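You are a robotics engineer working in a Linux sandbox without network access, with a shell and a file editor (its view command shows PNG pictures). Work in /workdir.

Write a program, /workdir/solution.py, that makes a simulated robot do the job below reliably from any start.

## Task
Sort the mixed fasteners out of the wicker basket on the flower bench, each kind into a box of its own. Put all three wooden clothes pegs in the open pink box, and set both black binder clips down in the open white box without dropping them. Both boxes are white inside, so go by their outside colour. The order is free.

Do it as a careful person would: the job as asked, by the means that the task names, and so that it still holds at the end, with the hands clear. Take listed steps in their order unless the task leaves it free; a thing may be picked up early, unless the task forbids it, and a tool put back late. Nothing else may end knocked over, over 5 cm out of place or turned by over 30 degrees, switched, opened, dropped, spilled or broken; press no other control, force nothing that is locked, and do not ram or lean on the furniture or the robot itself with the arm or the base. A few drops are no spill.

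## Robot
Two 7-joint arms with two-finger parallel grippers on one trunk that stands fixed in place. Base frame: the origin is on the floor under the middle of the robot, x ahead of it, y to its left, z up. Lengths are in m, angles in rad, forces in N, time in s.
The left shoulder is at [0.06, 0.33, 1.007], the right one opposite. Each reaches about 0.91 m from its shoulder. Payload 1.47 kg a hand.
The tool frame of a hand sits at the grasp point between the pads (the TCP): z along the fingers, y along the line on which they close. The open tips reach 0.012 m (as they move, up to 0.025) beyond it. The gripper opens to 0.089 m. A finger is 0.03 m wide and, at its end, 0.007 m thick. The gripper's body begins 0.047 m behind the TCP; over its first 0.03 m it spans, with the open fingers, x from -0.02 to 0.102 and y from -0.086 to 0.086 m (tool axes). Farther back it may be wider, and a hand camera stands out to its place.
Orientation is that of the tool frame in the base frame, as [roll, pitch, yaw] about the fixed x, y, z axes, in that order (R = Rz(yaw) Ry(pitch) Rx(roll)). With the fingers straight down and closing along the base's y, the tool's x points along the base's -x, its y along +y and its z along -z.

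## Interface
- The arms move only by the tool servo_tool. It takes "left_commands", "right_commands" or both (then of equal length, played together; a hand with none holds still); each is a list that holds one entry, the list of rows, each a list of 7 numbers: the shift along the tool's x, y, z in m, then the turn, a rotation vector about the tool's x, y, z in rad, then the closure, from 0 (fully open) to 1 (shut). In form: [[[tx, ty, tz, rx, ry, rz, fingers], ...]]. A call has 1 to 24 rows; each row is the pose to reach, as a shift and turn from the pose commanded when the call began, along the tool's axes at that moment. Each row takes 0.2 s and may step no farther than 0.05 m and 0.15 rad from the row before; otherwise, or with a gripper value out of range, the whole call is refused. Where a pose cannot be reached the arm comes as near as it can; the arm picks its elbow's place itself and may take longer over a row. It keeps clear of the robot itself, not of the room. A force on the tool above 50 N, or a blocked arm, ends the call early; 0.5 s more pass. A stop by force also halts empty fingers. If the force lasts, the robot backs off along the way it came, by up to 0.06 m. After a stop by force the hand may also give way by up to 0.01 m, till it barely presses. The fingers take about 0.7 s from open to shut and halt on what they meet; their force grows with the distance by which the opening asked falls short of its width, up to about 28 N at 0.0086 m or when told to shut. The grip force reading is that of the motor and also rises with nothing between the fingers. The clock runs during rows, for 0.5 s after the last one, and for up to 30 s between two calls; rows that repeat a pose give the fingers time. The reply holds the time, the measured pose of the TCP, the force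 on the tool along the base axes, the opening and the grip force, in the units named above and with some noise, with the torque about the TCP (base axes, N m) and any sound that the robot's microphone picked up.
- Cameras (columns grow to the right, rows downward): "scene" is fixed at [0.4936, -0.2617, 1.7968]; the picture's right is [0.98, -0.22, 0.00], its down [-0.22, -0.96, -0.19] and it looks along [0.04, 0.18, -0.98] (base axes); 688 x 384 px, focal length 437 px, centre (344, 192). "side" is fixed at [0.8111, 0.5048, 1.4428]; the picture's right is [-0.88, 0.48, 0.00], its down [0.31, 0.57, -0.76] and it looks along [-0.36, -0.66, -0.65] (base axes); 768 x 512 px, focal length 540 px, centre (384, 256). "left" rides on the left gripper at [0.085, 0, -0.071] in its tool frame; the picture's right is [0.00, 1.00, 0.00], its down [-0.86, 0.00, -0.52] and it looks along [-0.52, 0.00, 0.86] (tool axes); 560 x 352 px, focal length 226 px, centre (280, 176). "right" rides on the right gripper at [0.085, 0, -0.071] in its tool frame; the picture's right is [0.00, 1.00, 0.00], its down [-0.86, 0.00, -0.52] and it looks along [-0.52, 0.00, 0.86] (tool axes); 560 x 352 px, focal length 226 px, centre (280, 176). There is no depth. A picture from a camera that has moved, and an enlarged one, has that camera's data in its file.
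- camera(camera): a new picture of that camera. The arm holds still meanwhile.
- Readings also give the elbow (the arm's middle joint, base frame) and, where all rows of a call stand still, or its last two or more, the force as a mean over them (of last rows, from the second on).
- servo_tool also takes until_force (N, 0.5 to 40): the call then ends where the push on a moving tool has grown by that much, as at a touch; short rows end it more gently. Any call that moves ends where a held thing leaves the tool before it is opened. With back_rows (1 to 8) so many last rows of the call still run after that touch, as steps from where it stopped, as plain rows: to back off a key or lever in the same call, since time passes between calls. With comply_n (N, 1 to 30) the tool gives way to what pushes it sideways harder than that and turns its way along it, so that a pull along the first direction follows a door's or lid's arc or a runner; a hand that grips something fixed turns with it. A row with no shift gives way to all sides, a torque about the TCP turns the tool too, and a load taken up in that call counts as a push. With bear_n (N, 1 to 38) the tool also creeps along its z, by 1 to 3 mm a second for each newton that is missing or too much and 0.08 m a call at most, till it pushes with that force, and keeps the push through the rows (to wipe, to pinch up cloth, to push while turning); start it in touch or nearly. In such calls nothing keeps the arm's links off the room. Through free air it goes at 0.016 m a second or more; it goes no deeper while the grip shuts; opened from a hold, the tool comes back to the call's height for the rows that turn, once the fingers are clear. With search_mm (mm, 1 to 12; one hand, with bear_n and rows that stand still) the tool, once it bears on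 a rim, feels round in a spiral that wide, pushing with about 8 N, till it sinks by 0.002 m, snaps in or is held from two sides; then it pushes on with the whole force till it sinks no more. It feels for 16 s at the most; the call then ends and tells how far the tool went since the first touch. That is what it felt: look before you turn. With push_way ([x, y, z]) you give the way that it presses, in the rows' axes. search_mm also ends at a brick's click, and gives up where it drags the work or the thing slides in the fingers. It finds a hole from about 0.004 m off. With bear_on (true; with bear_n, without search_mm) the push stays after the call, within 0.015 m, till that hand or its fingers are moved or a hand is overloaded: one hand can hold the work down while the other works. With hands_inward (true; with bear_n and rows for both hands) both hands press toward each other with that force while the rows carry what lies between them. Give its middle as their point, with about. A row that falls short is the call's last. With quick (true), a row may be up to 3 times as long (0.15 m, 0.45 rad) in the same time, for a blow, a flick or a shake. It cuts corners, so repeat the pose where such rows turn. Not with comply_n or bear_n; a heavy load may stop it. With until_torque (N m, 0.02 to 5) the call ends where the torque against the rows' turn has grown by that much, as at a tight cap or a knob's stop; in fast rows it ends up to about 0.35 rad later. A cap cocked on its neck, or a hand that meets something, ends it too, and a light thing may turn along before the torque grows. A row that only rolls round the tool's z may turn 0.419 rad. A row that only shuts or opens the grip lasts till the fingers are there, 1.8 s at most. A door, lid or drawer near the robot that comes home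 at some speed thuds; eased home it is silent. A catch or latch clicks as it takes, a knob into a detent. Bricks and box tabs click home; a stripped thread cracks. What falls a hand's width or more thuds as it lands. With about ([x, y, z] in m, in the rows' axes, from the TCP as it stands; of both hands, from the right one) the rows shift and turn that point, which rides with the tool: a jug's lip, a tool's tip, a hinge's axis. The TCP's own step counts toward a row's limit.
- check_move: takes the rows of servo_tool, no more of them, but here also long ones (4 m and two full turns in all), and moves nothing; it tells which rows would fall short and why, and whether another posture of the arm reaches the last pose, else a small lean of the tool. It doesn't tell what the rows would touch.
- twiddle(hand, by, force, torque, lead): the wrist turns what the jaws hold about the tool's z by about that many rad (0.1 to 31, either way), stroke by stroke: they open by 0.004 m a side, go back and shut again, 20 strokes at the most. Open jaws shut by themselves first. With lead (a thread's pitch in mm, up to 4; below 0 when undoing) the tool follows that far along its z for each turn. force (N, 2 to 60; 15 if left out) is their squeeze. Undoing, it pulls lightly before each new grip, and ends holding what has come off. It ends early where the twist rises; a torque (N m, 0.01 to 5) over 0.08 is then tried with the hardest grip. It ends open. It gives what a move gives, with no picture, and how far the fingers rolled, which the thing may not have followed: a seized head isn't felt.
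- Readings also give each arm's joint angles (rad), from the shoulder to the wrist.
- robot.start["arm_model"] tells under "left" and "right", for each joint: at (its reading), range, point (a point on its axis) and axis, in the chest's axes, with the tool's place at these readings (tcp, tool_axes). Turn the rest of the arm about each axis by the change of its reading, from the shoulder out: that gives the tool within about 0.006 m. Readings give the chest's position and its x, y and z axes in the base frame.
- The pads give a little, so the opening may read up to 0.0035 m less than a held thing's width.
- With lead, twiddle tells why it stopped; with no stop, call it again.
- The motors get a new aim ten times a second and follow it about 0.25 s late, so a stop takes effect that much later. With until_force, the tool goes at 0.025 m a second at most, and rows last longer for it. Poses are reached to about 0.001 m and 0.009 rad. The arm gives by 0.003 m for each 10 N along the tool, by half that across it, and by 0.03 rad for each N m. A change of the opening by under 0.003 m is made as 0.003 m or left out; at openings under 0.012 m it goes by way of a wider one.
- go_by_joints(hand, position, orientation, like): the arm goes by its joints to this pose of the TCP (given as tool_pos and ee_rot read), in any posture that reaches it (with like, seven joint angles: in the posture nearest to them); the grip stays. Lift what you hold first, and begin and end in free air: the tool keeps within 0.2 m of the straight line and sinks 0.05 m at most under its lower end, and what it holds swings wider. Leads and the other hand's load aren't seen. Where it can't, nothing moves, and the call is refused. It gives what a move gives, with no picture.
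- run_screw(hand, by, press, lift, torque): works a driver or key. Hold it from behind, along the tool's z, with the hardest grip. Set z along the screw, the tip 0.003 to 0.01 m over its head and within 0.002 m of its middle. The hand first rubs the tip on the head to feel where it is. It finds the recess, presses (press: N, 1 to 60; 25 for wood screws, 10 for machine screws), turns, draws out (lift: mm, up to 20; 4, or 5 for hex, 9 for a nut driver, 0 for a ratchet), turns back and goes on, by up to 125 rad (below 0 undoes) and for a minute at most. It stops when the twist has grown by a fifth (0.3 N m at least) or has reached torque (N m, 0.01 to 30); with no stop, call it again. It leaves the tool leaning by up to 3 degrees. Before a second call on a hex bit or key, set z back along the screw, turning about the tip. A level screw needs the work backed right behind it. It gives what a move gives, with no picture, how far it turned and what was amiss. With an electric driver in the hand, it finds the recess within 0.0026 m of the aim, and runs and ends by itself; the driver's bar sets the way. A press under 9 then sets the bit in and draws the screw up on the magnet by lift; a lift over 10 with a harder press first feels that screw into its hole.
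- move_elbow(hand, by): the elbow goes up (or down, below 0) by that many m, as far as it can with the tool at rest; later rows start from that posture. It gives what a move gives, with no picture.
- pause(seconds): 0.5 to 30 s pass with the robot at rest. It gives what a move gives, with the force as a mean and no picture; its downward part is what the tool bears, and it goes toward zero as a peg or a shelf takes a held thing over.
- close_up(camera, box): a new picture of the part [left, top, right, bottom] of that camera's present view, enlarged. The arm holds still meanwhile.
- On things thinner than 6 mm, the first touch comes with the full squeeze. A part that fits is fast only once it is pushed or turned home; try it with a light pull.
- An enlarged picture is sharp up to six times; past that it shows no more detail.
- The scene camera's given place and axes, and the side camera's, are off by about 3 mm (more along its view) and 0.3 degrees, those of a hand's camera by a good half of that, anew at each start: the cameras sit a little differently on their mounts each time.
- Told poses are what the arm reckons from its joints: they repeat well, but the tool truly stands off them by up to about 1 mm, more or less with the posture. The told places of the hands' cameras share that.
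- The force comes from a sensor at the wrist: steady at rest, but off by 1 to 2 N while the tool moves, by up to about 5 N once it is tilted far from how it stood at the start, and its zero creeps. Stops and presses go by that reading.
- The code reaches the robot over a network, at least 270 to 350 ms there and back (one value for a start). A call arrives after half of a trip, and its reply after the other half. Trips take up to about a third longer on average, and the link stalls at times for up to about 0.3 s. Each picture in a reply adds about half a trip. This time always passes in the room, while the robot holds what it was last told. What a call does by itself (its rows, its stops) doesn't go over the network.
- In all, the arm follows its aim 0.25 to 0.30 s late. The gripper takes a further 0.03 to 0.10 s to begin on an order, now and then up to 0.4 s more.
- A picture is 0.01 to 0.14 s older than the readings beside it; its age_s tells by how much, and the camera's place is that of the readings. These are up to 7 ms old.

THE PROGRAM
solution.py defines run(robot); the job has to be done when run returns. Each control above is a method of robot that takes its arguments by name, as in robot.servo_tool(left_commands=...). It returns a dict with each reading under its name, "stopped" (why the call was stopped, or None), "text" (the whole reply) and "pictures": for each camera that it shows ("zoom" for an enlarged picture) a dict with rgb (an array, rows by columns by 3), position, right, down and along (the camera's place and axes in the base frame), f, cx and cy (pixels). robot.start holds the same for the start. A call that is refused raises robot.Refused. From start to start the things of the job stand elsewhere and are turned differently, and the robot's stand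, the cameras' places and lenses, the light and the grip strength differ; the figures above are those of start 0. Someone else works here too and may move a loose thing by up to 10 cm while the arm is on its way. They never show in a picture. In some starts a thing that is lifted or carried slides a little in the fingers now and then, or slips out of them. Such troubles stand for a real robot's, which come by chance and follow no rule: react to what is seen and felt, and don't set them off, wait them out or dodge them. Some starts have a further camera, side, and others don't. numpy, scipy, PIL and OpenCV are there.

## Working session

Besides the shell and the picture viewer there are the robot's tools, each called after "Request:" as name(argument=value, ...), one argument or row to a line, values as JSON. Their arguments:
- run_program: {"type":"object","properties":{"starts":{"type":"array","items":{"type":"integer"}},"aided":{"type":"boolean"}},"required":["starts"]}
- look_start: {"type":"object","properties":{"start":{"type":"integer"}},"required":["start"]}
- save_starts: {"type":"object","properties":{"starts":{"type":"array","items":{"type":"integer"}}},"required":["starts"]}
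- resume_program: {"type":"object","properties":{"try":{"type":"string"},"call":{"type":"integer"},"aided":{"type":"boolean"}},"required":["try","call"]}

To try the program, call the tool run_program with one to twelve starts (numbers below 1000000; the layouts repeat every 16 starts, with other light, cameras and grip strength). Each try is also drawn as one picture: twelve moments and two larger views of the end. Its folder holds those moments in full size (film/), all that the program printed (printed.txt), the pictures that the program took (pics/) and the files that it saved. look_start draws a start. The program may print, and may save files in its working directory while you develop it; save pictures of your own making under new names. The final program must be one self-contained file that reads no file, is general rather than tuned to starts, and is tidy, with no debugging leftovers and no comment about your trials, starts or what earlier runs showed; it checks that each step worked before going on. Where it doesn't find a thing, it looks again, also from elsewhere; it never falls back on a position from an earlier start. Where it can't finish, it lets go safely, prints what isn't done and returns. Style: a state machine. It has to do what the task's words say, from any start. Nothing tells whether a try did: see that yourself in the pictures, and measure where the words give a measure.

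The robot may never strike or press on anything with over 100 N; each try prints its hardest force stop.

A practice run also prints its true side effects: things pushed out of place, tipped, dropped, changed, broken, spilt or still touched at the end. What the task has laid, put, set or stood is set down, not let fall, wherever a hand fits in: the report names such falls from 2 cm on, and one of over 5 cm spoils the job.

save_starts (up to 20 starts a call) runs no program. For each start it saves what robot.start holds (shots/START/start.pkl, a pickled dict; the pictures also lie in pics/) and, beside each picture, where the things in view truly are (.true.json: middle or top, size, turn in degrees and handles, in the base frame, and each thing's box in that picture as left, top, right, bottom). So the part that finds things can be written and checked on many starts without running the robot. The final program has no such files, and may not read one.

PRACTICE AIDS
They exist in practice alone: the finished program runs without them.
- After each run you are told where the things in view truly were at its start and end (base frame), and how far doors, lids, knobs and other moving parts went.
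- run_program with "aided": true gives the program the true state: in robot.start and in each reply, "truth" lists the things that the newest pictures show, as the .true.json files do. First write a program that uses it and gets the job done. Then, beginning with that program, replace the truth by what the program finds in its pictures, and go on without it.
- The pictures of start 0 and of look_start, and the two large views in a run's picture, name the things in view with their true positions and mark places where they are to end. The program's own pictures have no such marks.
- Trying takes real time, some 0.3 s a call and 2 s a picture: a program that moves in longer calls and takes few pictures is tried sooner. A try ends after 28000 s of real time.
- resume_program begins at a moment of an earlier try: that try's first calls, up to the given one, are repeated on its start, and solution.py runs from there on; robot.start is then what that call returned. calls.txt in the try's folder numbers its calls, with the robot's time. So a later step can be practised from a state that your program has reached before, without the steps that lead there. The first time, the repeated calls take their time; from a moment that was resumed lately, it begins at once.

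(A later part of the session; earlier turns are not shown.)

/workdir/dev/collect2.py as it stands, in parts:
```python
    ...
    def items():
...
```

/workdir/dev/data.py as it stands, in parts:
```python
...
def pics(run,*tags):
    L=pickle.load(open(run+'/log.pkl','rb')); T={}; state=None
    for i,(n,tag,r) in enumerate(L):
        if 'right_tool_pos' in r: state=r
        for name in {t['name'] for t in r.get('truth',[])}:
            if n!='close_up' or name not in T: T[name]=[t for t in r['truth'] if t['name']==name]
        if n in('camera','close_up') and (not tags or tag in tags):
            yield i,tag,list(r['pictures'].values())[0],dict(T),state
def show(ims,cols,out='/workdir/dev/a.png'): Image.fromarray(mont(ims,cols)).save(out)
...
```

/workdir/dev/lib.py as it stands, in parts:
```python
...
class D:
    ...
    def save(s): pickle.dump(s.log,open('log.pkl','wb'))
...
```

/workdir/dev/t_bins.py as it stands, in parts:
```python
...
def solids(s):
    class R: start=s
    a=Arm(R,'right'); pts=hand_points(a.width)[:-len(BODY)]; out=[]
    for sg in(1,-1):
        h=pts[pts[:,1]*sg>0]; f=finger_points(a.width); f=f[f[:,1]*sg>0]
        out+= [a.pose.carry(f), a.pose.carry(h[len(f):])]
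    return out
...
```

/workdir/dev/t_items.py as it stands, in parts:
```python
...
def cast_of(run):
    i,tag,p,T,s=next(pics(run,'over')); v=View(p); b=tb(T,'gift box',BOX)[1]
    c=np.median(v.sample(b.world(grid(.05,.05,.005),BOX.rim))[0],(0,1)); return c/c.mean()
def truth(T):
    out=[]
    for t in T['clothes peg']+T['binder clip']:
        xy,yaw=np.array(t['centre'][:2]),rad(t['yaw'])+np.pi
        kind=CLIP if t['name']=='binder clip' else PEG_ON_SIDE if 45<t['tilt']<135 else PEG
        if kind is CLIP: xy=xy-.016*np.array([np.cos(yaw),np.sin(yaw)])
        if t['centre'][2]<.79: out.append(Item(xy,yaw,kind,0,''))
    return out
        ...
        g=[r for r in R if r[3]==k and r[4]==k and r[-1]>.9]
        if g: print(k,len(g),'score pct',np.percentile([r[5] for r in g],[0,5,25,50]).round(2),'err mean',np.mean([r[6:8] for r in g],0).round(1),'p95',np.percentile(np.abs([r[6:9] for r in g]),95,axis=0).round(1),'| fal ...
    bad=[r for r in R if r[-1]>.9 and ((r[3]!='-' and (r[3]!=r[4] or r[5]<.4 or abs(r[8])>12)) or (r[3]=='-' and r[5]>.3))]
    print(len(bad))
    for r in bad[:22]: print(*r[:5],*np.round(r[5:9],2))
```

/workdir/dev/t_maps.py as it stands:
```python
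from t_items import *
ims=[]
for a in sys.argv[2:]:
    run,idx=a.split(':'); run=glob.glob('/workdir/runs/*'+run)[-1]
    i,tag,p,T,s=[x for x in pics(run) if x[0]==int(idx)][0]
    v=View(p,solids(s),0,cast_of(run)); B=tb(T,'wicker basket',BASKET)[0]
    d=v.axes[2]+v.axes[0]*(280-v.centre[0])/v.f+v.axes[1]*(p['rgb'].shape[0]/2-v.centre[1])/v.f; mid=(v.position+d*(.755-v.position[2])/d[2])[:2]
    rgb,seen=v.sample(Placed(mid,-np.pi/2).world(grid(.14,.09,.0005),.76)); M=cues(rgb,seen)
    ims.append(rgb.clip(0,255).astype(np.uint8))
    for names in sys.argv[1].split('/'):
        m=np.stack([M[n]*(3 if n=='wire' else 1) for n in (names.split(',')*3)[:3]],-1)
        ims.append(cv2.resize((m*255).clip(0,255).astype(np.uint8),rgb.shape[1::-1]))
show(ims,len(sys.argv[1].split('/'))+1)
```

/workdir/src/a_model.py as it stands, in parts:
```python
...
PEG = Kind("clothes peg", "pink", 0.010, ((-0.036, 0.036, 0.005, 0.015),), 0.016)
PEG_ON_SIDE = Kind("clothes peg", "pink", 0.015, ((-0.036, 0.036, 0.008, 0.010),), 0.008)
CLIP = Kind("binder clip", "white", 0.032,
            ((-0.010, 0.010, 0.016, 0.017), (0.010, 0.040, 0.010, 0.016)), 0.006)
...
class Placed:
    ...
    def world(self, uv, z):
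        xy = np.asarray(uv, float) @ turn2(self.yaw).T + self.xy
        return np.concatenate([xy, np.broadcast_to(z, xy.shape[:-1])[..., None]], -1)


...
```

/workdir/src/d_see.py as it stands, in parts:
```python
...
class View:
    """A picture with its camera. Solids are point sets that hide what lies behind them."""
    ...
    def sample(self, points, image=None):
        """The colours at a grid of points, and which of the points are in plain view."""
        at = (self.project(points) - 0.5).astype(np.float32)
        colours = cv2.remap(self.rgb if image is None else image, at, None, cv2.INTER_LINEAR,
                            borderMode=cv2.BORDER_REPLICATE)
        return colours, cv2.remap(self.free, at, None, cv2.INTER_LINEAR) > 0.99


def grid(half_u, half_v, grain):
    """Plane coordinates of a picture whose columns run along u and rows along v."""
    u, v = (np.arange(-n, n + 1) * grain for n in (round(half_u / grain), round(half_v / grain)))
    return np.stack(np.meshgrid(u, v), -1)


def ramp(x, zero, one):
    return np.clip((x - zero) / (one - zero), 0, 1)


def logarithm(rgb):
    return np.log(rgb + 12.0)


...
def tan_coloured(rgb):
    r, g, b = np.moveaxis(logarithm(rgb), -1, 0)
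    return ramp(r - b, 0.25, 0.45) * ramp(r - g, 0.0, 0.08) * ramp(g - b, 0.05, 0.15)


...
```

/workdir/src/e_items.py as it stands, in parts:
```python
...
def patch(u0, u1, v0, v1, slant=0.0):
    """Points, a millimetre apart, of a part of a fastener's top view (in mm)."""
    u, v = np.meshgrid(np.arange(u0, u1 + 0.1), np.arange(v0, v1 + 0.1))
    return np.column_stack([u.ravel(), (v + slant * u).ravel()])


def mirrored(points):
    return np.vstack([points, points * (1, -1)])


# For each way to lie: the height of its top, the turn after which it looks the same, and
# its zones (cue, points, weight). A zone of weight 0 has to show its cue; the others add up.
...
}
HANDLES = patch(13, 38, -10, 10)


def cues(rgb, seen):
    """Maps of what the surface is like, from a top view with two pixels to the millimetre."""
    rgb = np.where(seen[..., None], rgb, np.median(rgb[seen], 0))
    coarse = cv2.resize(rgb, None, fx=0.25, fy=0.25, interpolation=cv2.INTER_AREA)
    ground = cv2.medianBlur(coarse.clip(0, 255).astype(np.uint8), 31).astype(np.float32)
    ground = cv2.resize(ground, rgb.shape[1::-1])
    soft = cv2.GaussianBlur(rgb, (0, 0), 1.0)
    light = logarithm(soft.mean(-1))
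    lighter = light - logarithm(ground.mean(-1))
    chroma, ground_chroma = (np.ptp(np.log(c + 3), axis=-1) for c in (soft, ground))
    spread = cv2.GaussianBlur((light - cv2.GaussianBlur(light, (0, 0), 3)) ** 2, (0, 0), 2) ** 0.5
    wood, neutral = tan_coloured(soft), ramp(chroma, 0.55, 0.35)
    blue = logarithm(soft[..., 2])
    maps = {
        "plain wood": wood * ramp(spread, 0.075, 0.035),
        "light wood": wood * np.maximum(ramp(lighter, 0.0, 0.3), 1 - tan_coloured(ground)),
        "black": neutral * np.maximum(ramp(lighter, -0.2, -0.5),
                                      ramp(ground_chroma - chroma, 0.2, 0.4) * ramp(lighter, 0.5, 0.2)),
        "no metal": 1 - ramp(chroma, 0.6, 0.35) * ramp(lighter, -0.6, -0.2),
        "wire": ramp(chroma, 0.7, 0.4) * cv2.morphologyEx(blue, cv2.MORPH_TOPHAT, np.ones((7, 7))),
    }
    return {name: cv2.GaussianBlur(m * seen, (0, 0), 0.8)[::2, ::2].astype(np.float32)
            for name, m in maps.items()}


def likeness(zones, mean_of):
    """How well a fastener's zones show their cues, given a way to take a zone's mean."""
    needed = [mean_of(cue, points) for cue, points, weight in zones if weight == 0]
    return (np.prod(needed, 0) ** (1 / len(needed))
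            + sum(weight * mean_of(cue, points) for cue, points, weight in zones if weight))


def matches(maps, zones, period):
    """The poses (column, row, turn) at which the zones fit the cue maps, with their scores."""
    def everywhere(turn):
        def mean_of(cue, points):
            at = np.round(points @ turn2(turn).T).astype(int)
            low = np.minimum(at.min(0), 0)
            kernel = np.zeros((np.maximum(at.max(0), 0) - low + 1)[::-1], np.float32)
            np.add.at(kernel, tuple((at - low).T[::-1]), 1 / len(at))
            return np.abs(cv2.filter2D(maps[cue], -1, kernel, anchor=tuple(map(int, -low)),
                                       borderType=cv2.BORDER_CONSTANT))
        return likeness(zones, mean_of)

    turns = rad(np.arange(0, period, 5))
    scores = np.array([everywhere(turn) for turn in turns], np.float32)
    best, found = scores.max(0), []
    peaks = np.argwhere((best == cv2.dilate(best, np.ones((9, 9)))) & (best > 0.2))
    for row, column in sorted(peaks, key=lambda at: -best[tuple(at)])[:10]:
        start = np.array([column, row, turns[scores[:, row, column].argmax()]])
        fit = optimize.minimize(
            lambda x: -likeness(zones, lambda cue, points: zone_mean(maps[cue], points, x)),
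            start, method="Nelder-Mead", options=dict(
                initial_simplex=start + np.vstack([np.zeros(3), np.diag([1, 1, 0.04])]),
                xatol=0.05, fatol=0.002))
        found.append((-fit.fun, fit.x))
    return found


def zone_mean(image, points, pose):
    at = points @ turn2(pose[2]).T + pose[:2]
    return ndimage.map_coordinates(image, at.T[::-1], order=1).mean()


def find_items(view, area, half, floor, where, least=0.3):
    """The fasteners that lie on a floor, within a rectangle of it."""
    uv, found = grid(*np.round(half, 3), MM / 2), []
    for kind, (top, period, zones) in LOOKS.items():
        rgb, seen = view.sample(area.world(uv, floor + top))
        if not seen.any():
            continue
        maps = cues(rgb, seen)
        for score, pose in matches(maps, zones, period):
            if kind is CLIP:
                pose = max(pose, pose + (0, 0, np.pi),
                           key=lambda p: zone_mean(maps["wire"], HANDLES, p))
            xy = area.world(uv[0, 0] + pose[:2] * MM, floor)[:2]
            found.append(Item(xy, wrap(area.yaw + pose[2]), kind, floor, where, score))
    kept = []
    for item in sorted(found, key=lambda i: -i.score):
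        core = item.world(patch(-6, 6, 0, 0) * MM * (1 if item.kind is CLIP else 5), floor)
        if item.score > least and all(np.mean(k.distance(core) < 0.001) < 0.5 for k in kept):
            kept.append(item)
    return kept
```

View /workdir/dev/a.png

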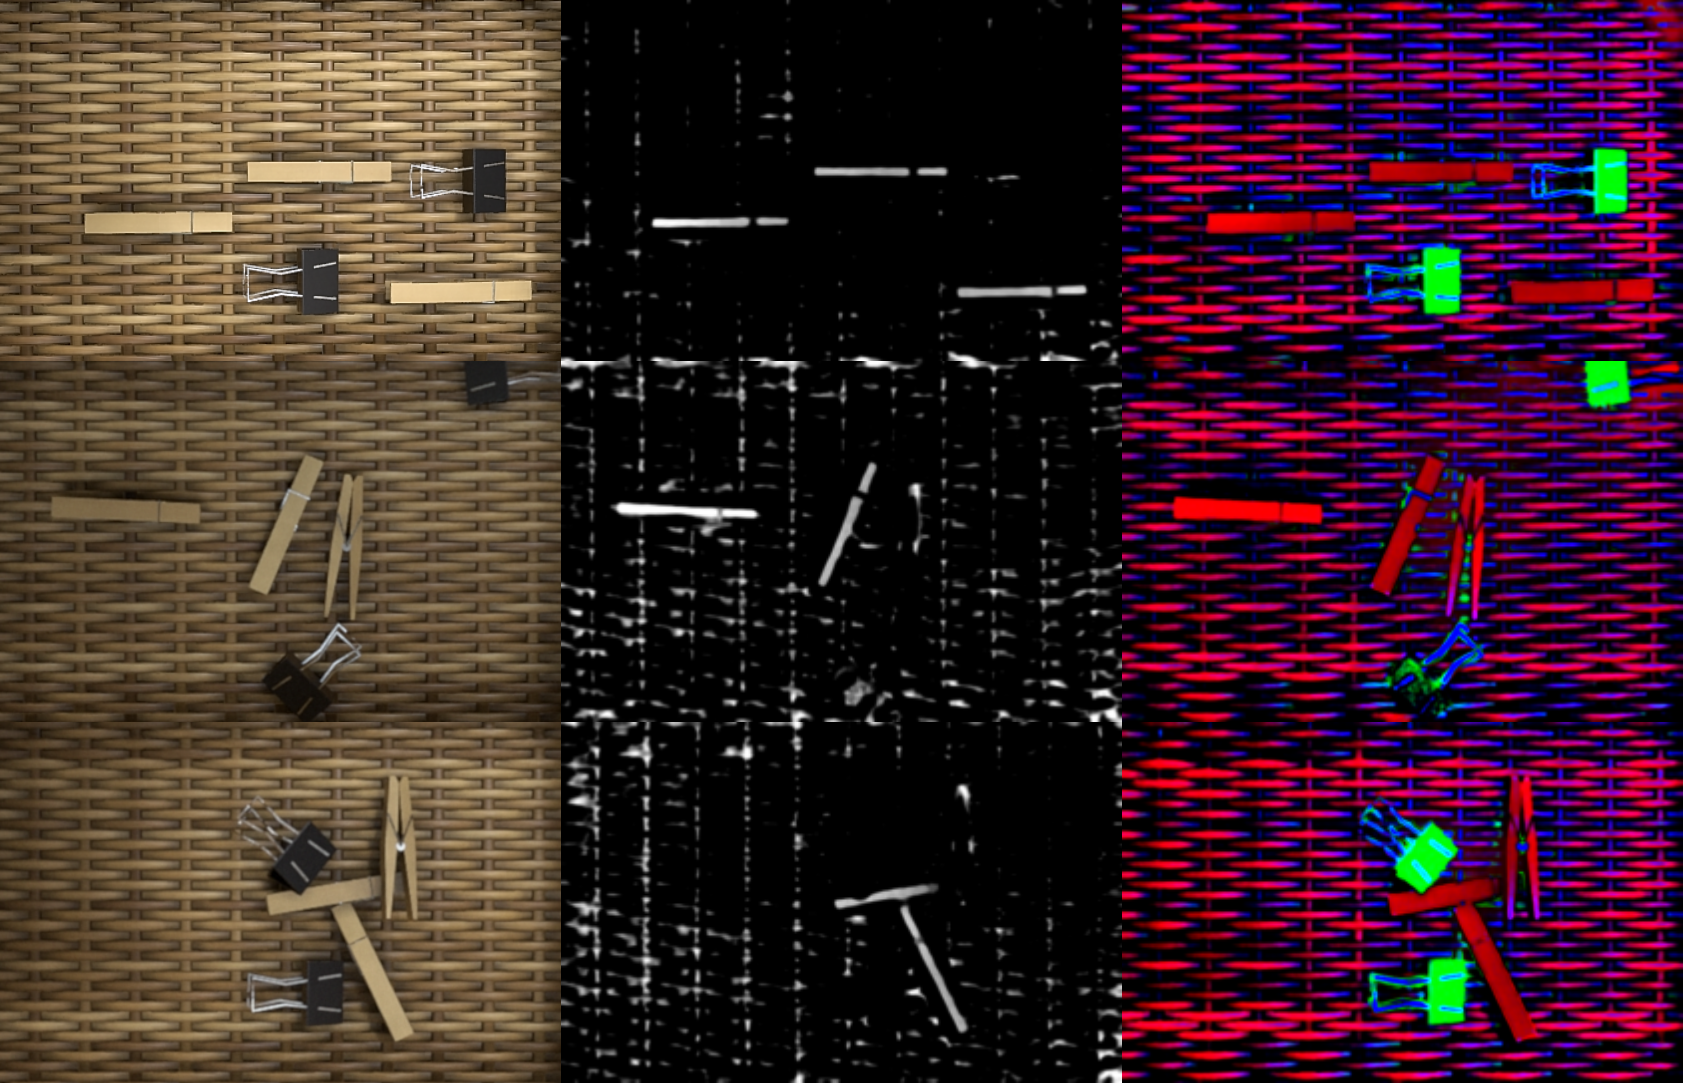

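```bash
cd /workdir; python3 - <<'E'
s=open('src/e_items.py').read()
a=s.index("# For each way to lie"); b=s.index("HANDLES =")
s=s[:a]+'''# For each way to lie: the height of its top, the turn after which it looks the same, and its
# zones (cue, points, weight). A zone of negative weight should be free of its cue.
LOOKS = {
    PEG: (0.014, 180, [
        *[("plain wood", patch(u, u + 21, -2, 2), 0.4) for u in (-32, -10.5, 11)],
        ("plain wood", mirrored(patch(-32, 32, 5.5, 8.5)), -1.0),
        ("plain wood", patch(36, 45, -2, 2), -0.4), ("plain wood", patch(-45, -36, -2, 2), -0.4)]),
    PEG_ON_SIDE: (0.009, 360, [
        *[("light wood", patch(u, u + 19, 3.8, 4.8, 0.07) * (1, side), 0.2)
          for u in (-31, -11, 9) for side in (-1, 1)],
        ("metal", patch(-1, 1, -1, 1), 0.6), ("light wood", patch(12, 34, -1.5, 1.5), -0.5),
        ("light wood", mirrored(patch(-31, 28, 9, 11, 0.07)), -0.6)]),
    CLIP: (0.012, 180, [
        ("black", patch(-7, 7, 1, 14), 0.6), ("black", patch(-7, 7, -14, -1), 0.6),
        ("black", mirrored(patch(-8, 8, 17, 23)), -0.8),
        ("black", patch(10, 16, -15, 15), -0.4), ("black", patch(-16, -10, -15, 15), -0.4)]),
}
'''+s[b:]
a=s.index("    spread = "); b=s.index("    return {name: cv2")
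s=s[:a]+'''    slope = np.hypot(*np.gradient(light))
    rough = cv2.GaussianBlur(slope, (0, 0), 1.8) / (cv2.blur(slope, (61, 61)) + 0.02)
    wood, grey = tan_coloured(soft), ramp(chroma, 0.55, 0.35)
    greyer = ramp(ground_chroma - chroma, 0.2, 0.4) * ramp(lighter, 0.5, 0.2)
    not_green = ramp(np.log((soft[..., 1] + 3) / (soft[..., 0] + 3)), 0.3, 0.1)
    maps = {
        "plain wood": wood * ramp(rough, 0.50, 0.25) * ramp(lighter, -0.6, -0.3),
        "light wood": wood * np.maximum(ramp(lighter, -0.05, 0.2), 1 - tan_coloured(ground)),
        "black": not_green * np.maximum(grey * np.maximum(ramp(lighter, -0.2, -0.5), greyer),
                                        ramp(lighter, -0.4, -0.7)),
        "metal": ramp(chroma, 0.5, 0.3) * ramp(lighter, -0.5, -0.1),
        "wire": ramp(chroma, 0.6, 0.3) * cv2.morphologyEx(light, cv2.MORPH_TOPHAT, np.ones((7, 7))),
    }
'''+s[b:]
a=s.index("    needed = ["); b=s.index("\n\ndef matches")
s=s[:a]+'''    score = 1.0
    for cue, points, weight in zones:
        mean = mean_of(cue, points)
        score = score * np.clip(mean if weight > 0 else 1 - mean, 0.01, 1) ** abs(weight)
    return score
'''+s[b:]
s=s.replace('''return np.abs(cv2.filter2D(maps[cue], -1, kernel, anchor=tuple(map(int, -low)),
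                                       borderType=cv2.BORDER_CONSTANT))''','''return cv2.filter2D(maps[cue], -1, kernel, anchor=tuple(map(int, -low)),
                                borderType=cv2.BORDER_CONSTANT)''').replace("(best > 0.2)","(best > 0.15)")
open('src/e_items.py','w').write(s)
s=open('dev/t_items.py').read()
s=s.replace("sorted([round(r[5],2) for","sorted([round(float(r[5]),2) for").replace("bad[:22]","sorted(bad,key=lambda r:-r[5] if r[3]=='-' else r[5]-1)[:16]")
open('dev/t_items.py','w').write(s)
E
cd dev; python3 t_items.py basketz
```

```text
65 time 3.091369595894447
P 139 score pct [0.33 0.55 0.66 0.76] err mean [-0.4 -0.1] p95 [4.  5.  1.6] | false [0.26, 0.26, 0.26, 0.26, 0.25, 0.25, 0.25, 0.23]
V 14 score pct [0.55 0.56 0.57 0.58] err mean [-1.8 -0.6] p95 [4.  6.2 5.3] | false [0.46, 0.44, 0.43, 0.41, 0.41, 0.4, 0.38, 0.37]
C 120 score pct [0.51 0.55 0.67 0.73] err mean [2.  0.4] p95 [5.1 4.9 4.8] | false [0.38, 0.34, 0.34, 0.32, 0.32, 0.32, 0.31, 0.3]
191
012_start41 69 basketz P P 0.33 -5.63 0.44 -0.66
/010_start6 64 basketz - V 0.46 539.71 5.11 0.0
/010_start6 28 basketz - V 0.44 545.9 158.18 0.0
012_start43 37 basketz - V 0.43 591.84 -17.8 0.0
012_start43 82 basketz - V 0.41 521.89 136.91 0.0
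/010_start6 28 basketz - V 0.41 546.08 108.16 0.0
/010_start6 7 basketz - V 0.4 546.16 108.21 0.0
012_start43 37 basketz - V 0.38 521.89 137.94 0.0
012_start43 52 basketz - C 0.38 540.05 174.76 0.0
012_start41 7 basketz - V 0.37 589.61 -54.8 0.0
012_start43 100 basketz - V 0.37 521.82 137.96 0.0
/010_start3 106 basketz - V 0.37 653.24 5.99 0.0
012_start43 85 basketz - V 0.36 521.86 137.08 0.0
012_start43 67 basketz - V 0.35 521.36 138.04 0.0
/010_start3 85 basketz - V 0.35 653.0 67.6 0.0
/010_start6 64 basketz - V 0.35 425.81 160.51 0.0
```

```bash
cd /workdir/dev; cat > t_crop.py <<'E'
from t_items import *
ims=[]
for a in sys.argv[2:]:
    run,idx,x,y=a.split(':'); run=glob.glob('/workdir/runs/*'+run)[-1]
    i,tag,p,T,s=[x for x in pics(run) if x[0]==int(idx)][0]
    v=View(p,solids(s),0,cast_of(run))
    c=np.array([float(x),float(y)])/1e3 if x!='V' else [t for t in truth(T) if t.kind is PEG_ON_SIDE][0].xy
    rgb,seen=v.sample(Placed(c,-np.pi/2).world(grid(.045,.045,.0005),.757)); M=cues(rgb,seen)
    m=np.stack([M[n] for n in sys.argv[1].split(',')],-1)
    ims.append(cv2.resize(np.vstack([rgb.clip(0,255).astype(np.uint8),cv2.resize((m*255).clip(0,255).astype(np.uint8),rgb.shape[1::-1])]),None,fx=1.3,fy=1.3))
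show(ims,7)
E
python3 t_crop.py "light wood,metal,black" 010_start6:64:540:5 010_start6:28:546:158 012_start43:37:592:-18 012_start43:82:522:137 012_start43:52:540:175 012_start43:82:V:0 012_start40:82:V:0
```

```text
(no output)
```

View /workdir/dev/a.png

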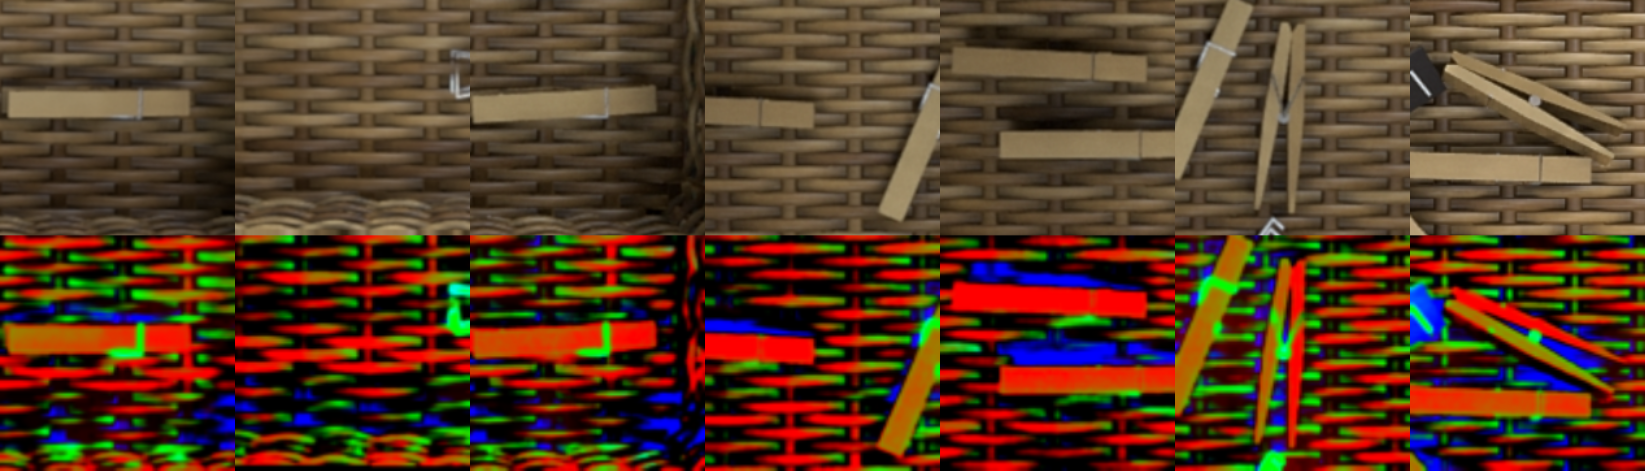

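```bash
cd /workdir; python3 - <<'E'
s=open('src/e_items.py').read()
s=s.replace('"metal": ramp(chroma, 0.5, 0.3) * ramp(lighter, -0.5, -0.1)','"metal": ramp(chroma, 0.32, 0.18) * ramp(lighter, -0.5, -0.1)')
s=s.replace('''        "wire": ramp(chroma, 0.6, 0.3) * cv2.morphologyEx(light, cv2.MORPH_TOPHAT, np.ones((7, 7))),
''','''        "wire": cv2.dilate(ramp(chroma, 0.36, 0.2) * ramp(thin, 0.04, 0.14), np.ones((5, 5))),
''').replace("    maps = {\n","    thin = cv2.morphologyEx(light, cv2.MORPH_TOPHAT, np.ones((7, 7)))\n    maps = {\n")
s=s.replace('ramp(chroma, 0.55, 0.35)','ramp(chroma, 0.45, 0.25)').replace("ramp(lighter, -0.4, -0.7)","ramp(lighter, -0.45, -0.75)")
s=s.replace('''    CLIP: (0.012, 180, [
        ("black", patch(-7, 7, 1, 14), 0.6), ("black", patch(-7, 7, -14, -1), 0.6),
''','''    CLIP: (0.012, 360, [
        ("black", patch(-7, 7, 1, 14), 0.6), ("black", patch(-7, 7, -14, -1), 0.6),
        ("wire", mirrored(patch(12, 36, 3, 9)), 0.25),
''').replace('HANDLES = patch(13, 38, -10, 10)\n','').replace('''            if kind is CLIP:
                pose = max(pose, pose + (0, 0, np.pi),
                           key=lambda p: zone_mean(maps["wire"], HANDLES, p))
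''','')
open('src/e_items.py','w').write(s)
s=open('src/d_see.py').read()
s=s.replace("ramp(r - b, 0.25, 0.45) * ramp(r - g, 0.0, 0.08) * ramp(g - b, 0.05, 0.15)","ramp(r - b, 0.18, 0.32) * ramp(r - g, -0.02, 0.05) * ramp(g - b, 0.05, 0.15)")
open('src/d_see.py','w').write(s)
E
cd dev; python3 t_items.py basketz;  python3 t_items.py afterz benchz
```

```text
65 time 3.870955364520733
P 139 score pct [0.53 0.84 0.89 0.92] err mean [-0.5 -0.2] p95 [4.8 5.  1.9] | false [0.28, 0.27, 0.27, 0.26, 0.26, 0.26, 0.25, 0.25]
V 14 score pct [0.86 0.86 0.89 0.9 ] err mean [-1.1 -0.7] p95 [3.5 6.3 5.3] | false [0.42, 0.42, 0.42, 0.4, 0.37, 0.37, 0.36, 0.36]
C 120 score pct [0.51 0.56 0.69 0.74] err mean [1.9 0.4] p95 [5.  4.8 2.9] | false [0.19, 0.19, 0.18, 0.18]
24
012_start43 37 basketz - V 0.42 591.99 -20.2 0.0
/010_start6 64 basketz - V 0.42 539.71 3.87 0.0
012_start43 67 basketz - V 0.42 525.38 88.17 0.0
012_start43 52 basketz - V 0.4 534.28 79.82 0.0
012_start43 67 basketz - V 0.37 594.98 64.08 0.0
012_start40 22 basketz - V 0.37 540.0 -6.9 0.0
012_start43 82 basketz - V 0.36 595.02 63.92 0.0
012_start43 85 basketz - V 0.36 595.02 64.04 0.0
011_start36 8 basketz - V 0.35 588.19 -6.17 0.0
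012_start43 52 basketz - V 0.34 524.0 78.0 0.0
012_start43 103 basketz - V 0.33 594.89 64.8 0.0
012_start43 124 basketz - V 0.32 508.92 95.99 0.0
012_start43 100 basketz - V 0.32 508.82 96.0 0.0
012_start43 37 basketz - V 0.32 594.46 68.04 0.0
011_start38 8 basketz - V 0.31 539.0 -5.01 0.0
012_start40 115 basketz - V 0.31 516.4 139.8 0.0
27 time 1.900698361573396
P 27 score pct [0.85 0.86 0.88 0.9 ] err mean [0.5 0. ] p95 [4.7 2.2 1.9] | false [0.76, 0.65, 0.65, 0.64, 0.64, 0.63, 0.63, 0.63]
V 4 score pct [0.71 0.72 0.77 0.79] err mean [ 1.1 -2. ] p95 [3.3 5.5 4.8] | false [0.27, 0.26, 0.25, 0.24, 0.24, 0.23, 0.22, 0.22]
C 14 score pct [0.16 0.25 0.59 0.66] err mean [ 1.8 -0.5] p95 [ 5.7  5.  39.3] | false [0.4, 0.39, 0.38, 0.37, 0.37, 0.36, 0.36, 0.34]
46
012_start40 148 benchz C - 0 0 0 0
012_start41 140 benchz C C 0.16 1.84 -8.27 97.52
012_start43 141 benchz - P 0.76 715.99 -496.82 0.0
012_start41 158 benchz C C 0.29 -4.1 -2.4 7.93
012_start41 140 benchz - P 0.65 534.71 -573.51 0.0
012_start40 130 benchz - P 0.65 337.36 -429.69 0.0
012_start41 122 benchz - P 0.64 715.47 -386.59 0.0
012_start40 130 benchz - P 0.64 339.21 -153.84 0.0
012_start40 148 benchz - P 0.63 336.97 -488.5 0.0
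012_start41 140 benchz - P 0.63 678.74 -572.54 0.0
012_start40 148 benchz - P 0.63 368.61 -521.05 0.0
012_start40 148 benchz - P 0.63 468.34 -521.36 0.0
012_start41 122 benchz - P 0.63 716.14 -546.59 0.0
012_start43 141 benchz - P 0.62 537.55 -521.4 0.0
012_start40 148 benchz - P 0.62 336.75 -287.57 0.0
012_start43 141 benchz - P 0.61 685.66 -522.48 0.0
```

```bash
cd /workdir/dev; python3 t_maps.py "plain wood,black,wire" 012_start40:148 012_start41:140 012_start43:141 >/dev/null; python3 - <<'E'
from PIL import Image
im=Image.open('a.png'); im.resize((im.width*3//4,im.height*3//4),Image.LANCZOS).save('a.png')
E
```

```text
(no output)
```

View /workdir/dev/a.png

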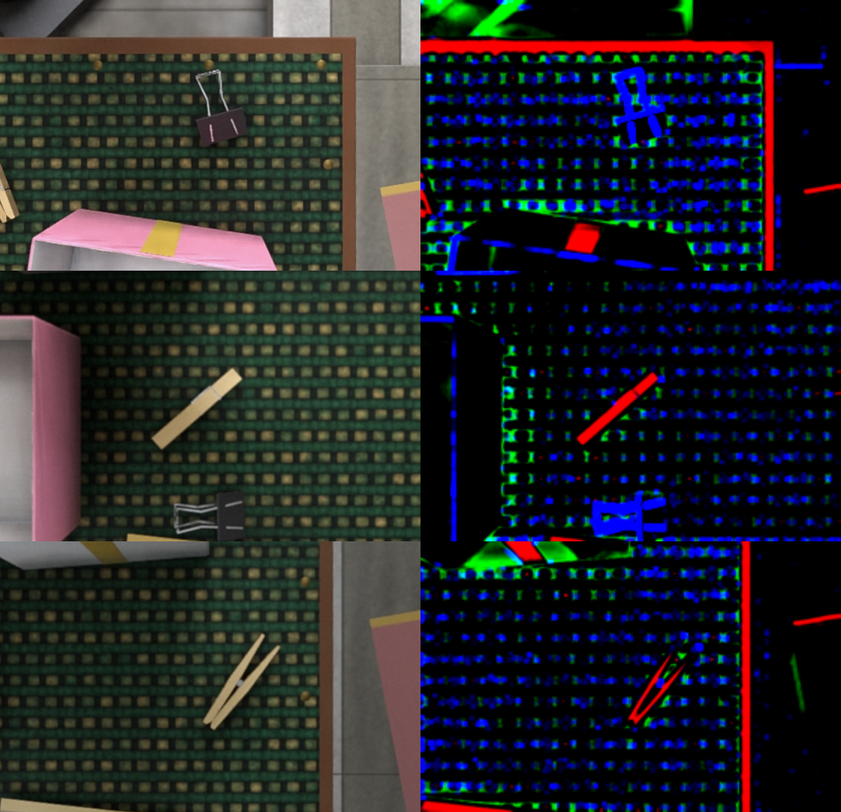

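```bash
cd /workdir; python3 - <<'E'
s=open('src/e_items.py').read()
a=s.index("def cues"); b=s.index("def likeness")
s=s[:a]+'''def hues(rgb):
    """Redness and yellowness, both zero for grey."""
    r, g, b = np.moveaxis(np.log(rgb + 6), -1, 0)
    return r - g, g - b


def cues(rgb, seen):
    """Maps of what the surface is like, from a top view with two pixels to the millimetre."""
    rgb = np.where(seen[..., None], rgb, np.median(rgb[seen], 0))
    coarse = cv2.resize(rgb, None, fx=0.25, fy=0.25, interpolation=cv2.INTER_AREA)
    ground = cv2.medianBlur(coarse.clip(0, 255).astype(np.uint8), 31).astype(np.float32)
    ground = cv2.resize(ground, rgb.shape[1::-1])
    soft = cv2.GaussianBlur(rgb, (0, 0), 1.0)
    light, (red, yellow) = logarithm(soft.mean(-1)), hues(soft)
    lighter = light - logarithm(ground.mean(-1))
    slope = np.hypot(*np.gradient(light))
    rough = cv2.GaussianBlur(slope, (0, 0), 1.8) / (cv2.blur(slope, (61, 61)) + 0.02)
    thin = cv2.morphologyEx(light, cv2.MORPH_TOPHAT, np.ones((7, 7)))
    wood = tan_coloured(soft) * ramp(red, 0.42, 0.32) * ramp(yellow, 0.75, 0.60)
    grey = ramp(yellow, 0.24, 0.12) * ramp(red, 0.45, 0.30)
    on_colour = ramp(np.hypot(*hues(ground)), 0.18, 0.28)
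    dim = ramp(light - logarithm(np.maximum(ground.mean(-1), 70)), 0.3, 0.0)
    black = np.maximum(grey * np.maximum(ramp(lighter, -0.2, -0.5), on_colour * dim),
                       ramp(lighter, -0.45, -0.75))
    maps = {
        "plain wood": wood * ramp(rough, 0.50, 0.25) * ramp(lighter, -0.6, -0.3),
        "light wood": wood * np.maximum(ramp(lighter, -0.05, 0.2), 1 - tan_coloured(ground)),
        "black": black * ramp(red, -0.2, -0.08),
        "metal": ramp(np.hypot(red, yellow), 0.22, 0.12) * ramp(lighter, -0.5, -0.1),
        "wire": cv2.dilate(grey * ramp(red, -0.2, -0.08) * ramp(thin, 0.04, 0.14), np.ones((5, 5))),
    }
    return {name: cv2.GaussianBlur(np.where(seen, m, 0.15), (0, 0), 0.8)[::2, ::2].astype(np.float32)
            for name, m in maps.items()}


'''+s[b:]
open('src/e_items.py','w').write(s)
s=open('dev/t_items.py').read()
s=s.replace("r[5]<.4 or","r[5]<.5 or").replace("r[5]>.3))","r[5]>(.5 if r[4]=='V' else .35)))")
open('dev/t_items.py','w').write(s)
E
cd dev; python3 t_items.py basketz;  python3 t_items.py afterz benchz
```

```text
65 time 4.04397684610807
P 139 score pct [0.53 0.84 0.89 0.92] err mean [-0.5 -0.2] p95 [4.8 5.  1.9] | false [0.28, 0.27, 0.27, 0.26, 0.26, 0.26, 0.25, 0.25]
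V 14 score pct [0.85 0.85 0.89 0.9 ] err mean [-1.1 -0.7] p95 [3.3 6.3 5.4] | false [0.41, 0.41, 0.41, 0.4, 0.36, 0.36, 0.36, 0.35]
C 120 score pct [0.42 0.45 0.59 0.68] err mean [1.9 0.5] p95 [5.  4.5 3.3] | false [0.21, 0.19, 0.19, 0.19, 0.18, 0.17, 0.17, 0.16]
7
012_start43 124 basketz C C 0.42 1.01 0.91 -2.0
012_start43 103 basketz C C 0.43 1.29 0.52 -2.07
012_start43 67 basketz C C 0.43 1.57 0.2 -0.85
012_start43 100 basketz C C 0.44 1.53 0.27 -0.47
012_start43 121 basketz C C 0.44 1.09 0.79 -1.85
012_start43 85 basketz C C 0.44 0.87 1.32 -3.41
012_start43 82 basketz C C 0.45 1.23 1.13 -3.34
27 time 1.7922637550919145
P 27 score pct [0.82 0.83 0.87 0.9 ] err mean [0.5 0. ] p95 [4.7 2.2 1.9] | false [0.63, 0.53, 0.53, 0.5, 0.49, 0.49, 0.48, 0.48]
V 4 score pct [0.71 0.72 0.76 0.78] err mean [ 1.1 -2. ] p95 [3.3 5.5 4.8] | false [0.25, 0.24, 0.24, 0.23, 0.23, 0.23, 0.22, 0.22]
C 15 score pct [0.31 0.47 0.61 0.67] err mean [ 1.2 -0. ] p95 [5.5 4.5 6.6] | false [0.4, 0.39, 0.38, 0.38, 0.37, 0.37, 0.36, 0.36]
26
012_start40 148 benchz C C 0.31 -1.48 -7.26 15.29
012_start41 122 benchz - P 0.63 715.45 -386.58 0.0
012_start43 141 benchz - P 0.53 574.49 -584.88 0.0
012_start43 141 benchz - P 0.53 707.21 -337.28 0.0
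012_start41 122 benchz - P 0.5 711.84 -472.61 0.0
012_start41 140 benchz - P 0.49 711.74 -465.64 0.0
012_start43 141 benchz - P 0.49 534.54 -521.58 0.0
012_start41 140 benchz - P 0.48 708.4 -418.4 0.0
012_start43 141 benchz - P 0.48 713.02 -421.58 0.0
012_start43 118 benchz - P 0.48 388.32 -289.41 0.0
012_start40 148 benchz - P 0.47 431.75 -571.54 0.0
012_start41 140 benchz - P 0.47 532.62 -572.66 0.0
012_start41 122 benchz - P 0.4 709.07 -434.64 0.0
012_start40 148 benchz - C 0.4 301.42 -302.95 0.0
012_start43 141 benchz - P 0.4 621.94 -521.81 0.0
012_start43 141 benchz - P 0.4 716.06 -496.7 0.0
```

```bash
cd /workdir; python3 - <<'E'
s=open('src/e_items.py').read()
s=s.replace('''    maps = {
        "plain''','''    black = (255 * black * ramp(red, -0.2, -0.08)).astype(np.uint8)
    maps = {
        "plain''').replace('"black": black * ramp(red, -0.2, -0.08),','"black": cv2.medianBlur(black, 13) / 255,')
open('src/e_items.py','w').write(s)
E
cd dev; python3 t_items.py basketz | head -8;  python3 t_items.py afterz benchz | head -4; python3 t_items.py hoverz
```

```text
65 time 3.9246030147259052
P 139 score pct [0.53 0.84 0.89 0.92] err mean [-0.5 -0.2] p95 [4.8 5.  1.9] | false [0.28, 0.27, 0.27, 0.26, 0.26, 0.26, 0.25, 0.25]
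V 14 score pct [0.85 0.85 0.89 0.9 ] err mean [-1.1 -0.7] p95 [3.3 6.3 5.4] | false [0.41, 0.41, 0.41, 0.4, 0.36, 0.36, 0.36, 0.35]
C 120 score pct [0.42 0.44 0.69 0.75] err mean [2.2 0.6] p95 [5.8 4.4 3.4] | false [0.21, 0.2, 0.19, 0.18]
7
012_start43 124 basketz C C 0.42 1.01 1.09 -2.73
012_start43 67 basketz C C 0.43 1.6 0.3 -1.89
012_start43 103 basketz C C 0.43 1.32 0.55 -2.32
27 time 1.9527469652670402
P 27 score pct [0.82 0.83 0.87 0.9 ] err mean [0.5 0. ] p95 [4.7 2.2 1.9] | false [0.63, 0.53, 0.53, 0.5, 0.49, 0.49, 0.48, 0.48]
V 4 score pct [0.71 0.72 0.76 0.78] err mean [ 1.1 -2. ] p95 [3.3 5.5 4.8] | false [0.25, 0.24, 0.24, 0.23, 0.23, 0.23, 0.22, 0.22]
C 15 score pct [0.34 0.56 0.69 0.75] err mean [1.4 0.1] p95 [5.8 3.5 4.4] | false [0.41, 0.4, 0.39, 0.37, 0.37, 0.36, 0.35, 0.35]
50 time 3.9029956531524657
P 44 score pct [0.66 0.83 0.91 0.92] err mean [ 0.4 -0.1] p95 [3.8 2.9 1.9] | false [0.56, 0.53, 0.52, 0.52, 0.49, 0.46, 0.46, 0.43]
V 6 score pct [0.74 0.77 0.85 0.87] err mean [ 0.1 -0.5] p95 [2.1 7.  5.1] | false [0.36, 0.35, 0.31, 0.31, 0.3, 0.29, 0.28, 0.28]
C 35 score pct [0.46 0.49 0.6  0.7 ] err mean [4.  0.8] p95 [7.2 4.5 5.2] | false [0.16]
13
012_start40 136 hoverz - P 0.56 473.79 49.15 0.0
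012_start40 70 hoverz C C 0.46 5.61 -3.05 7.78
012_start41 56 hoverz - P 0.53 525.0 17.0 0.0
012_start41 25 hoverz - P 0.52 568.36 5.5 0.0
012_start41 72 hoverz - P 0.52 581.63 -3.93 0.0
012_start40 118 hoverz C C 0.49 4.79 1.89 -3.91
012_start41 56 hoverz C C 0.49 4.71 2.53 -0.64
012_start40 118 hoverz - P 0.49 515.16 109.91 0.0
012_start40 25 hoverz - P 0.46 532.58 23.69 0.0
012_start43 25 hoverz - P 0.46 585.0 23.04 0.0
012_start41 128 hoverz - P 0.43 484.64 43.84 0.0
012_start41 110 hoverz - P 0.41 583.14 -3.07 0.0
012_start40 40 hoverz - P 0.36 474.0 60.35 0.0
```

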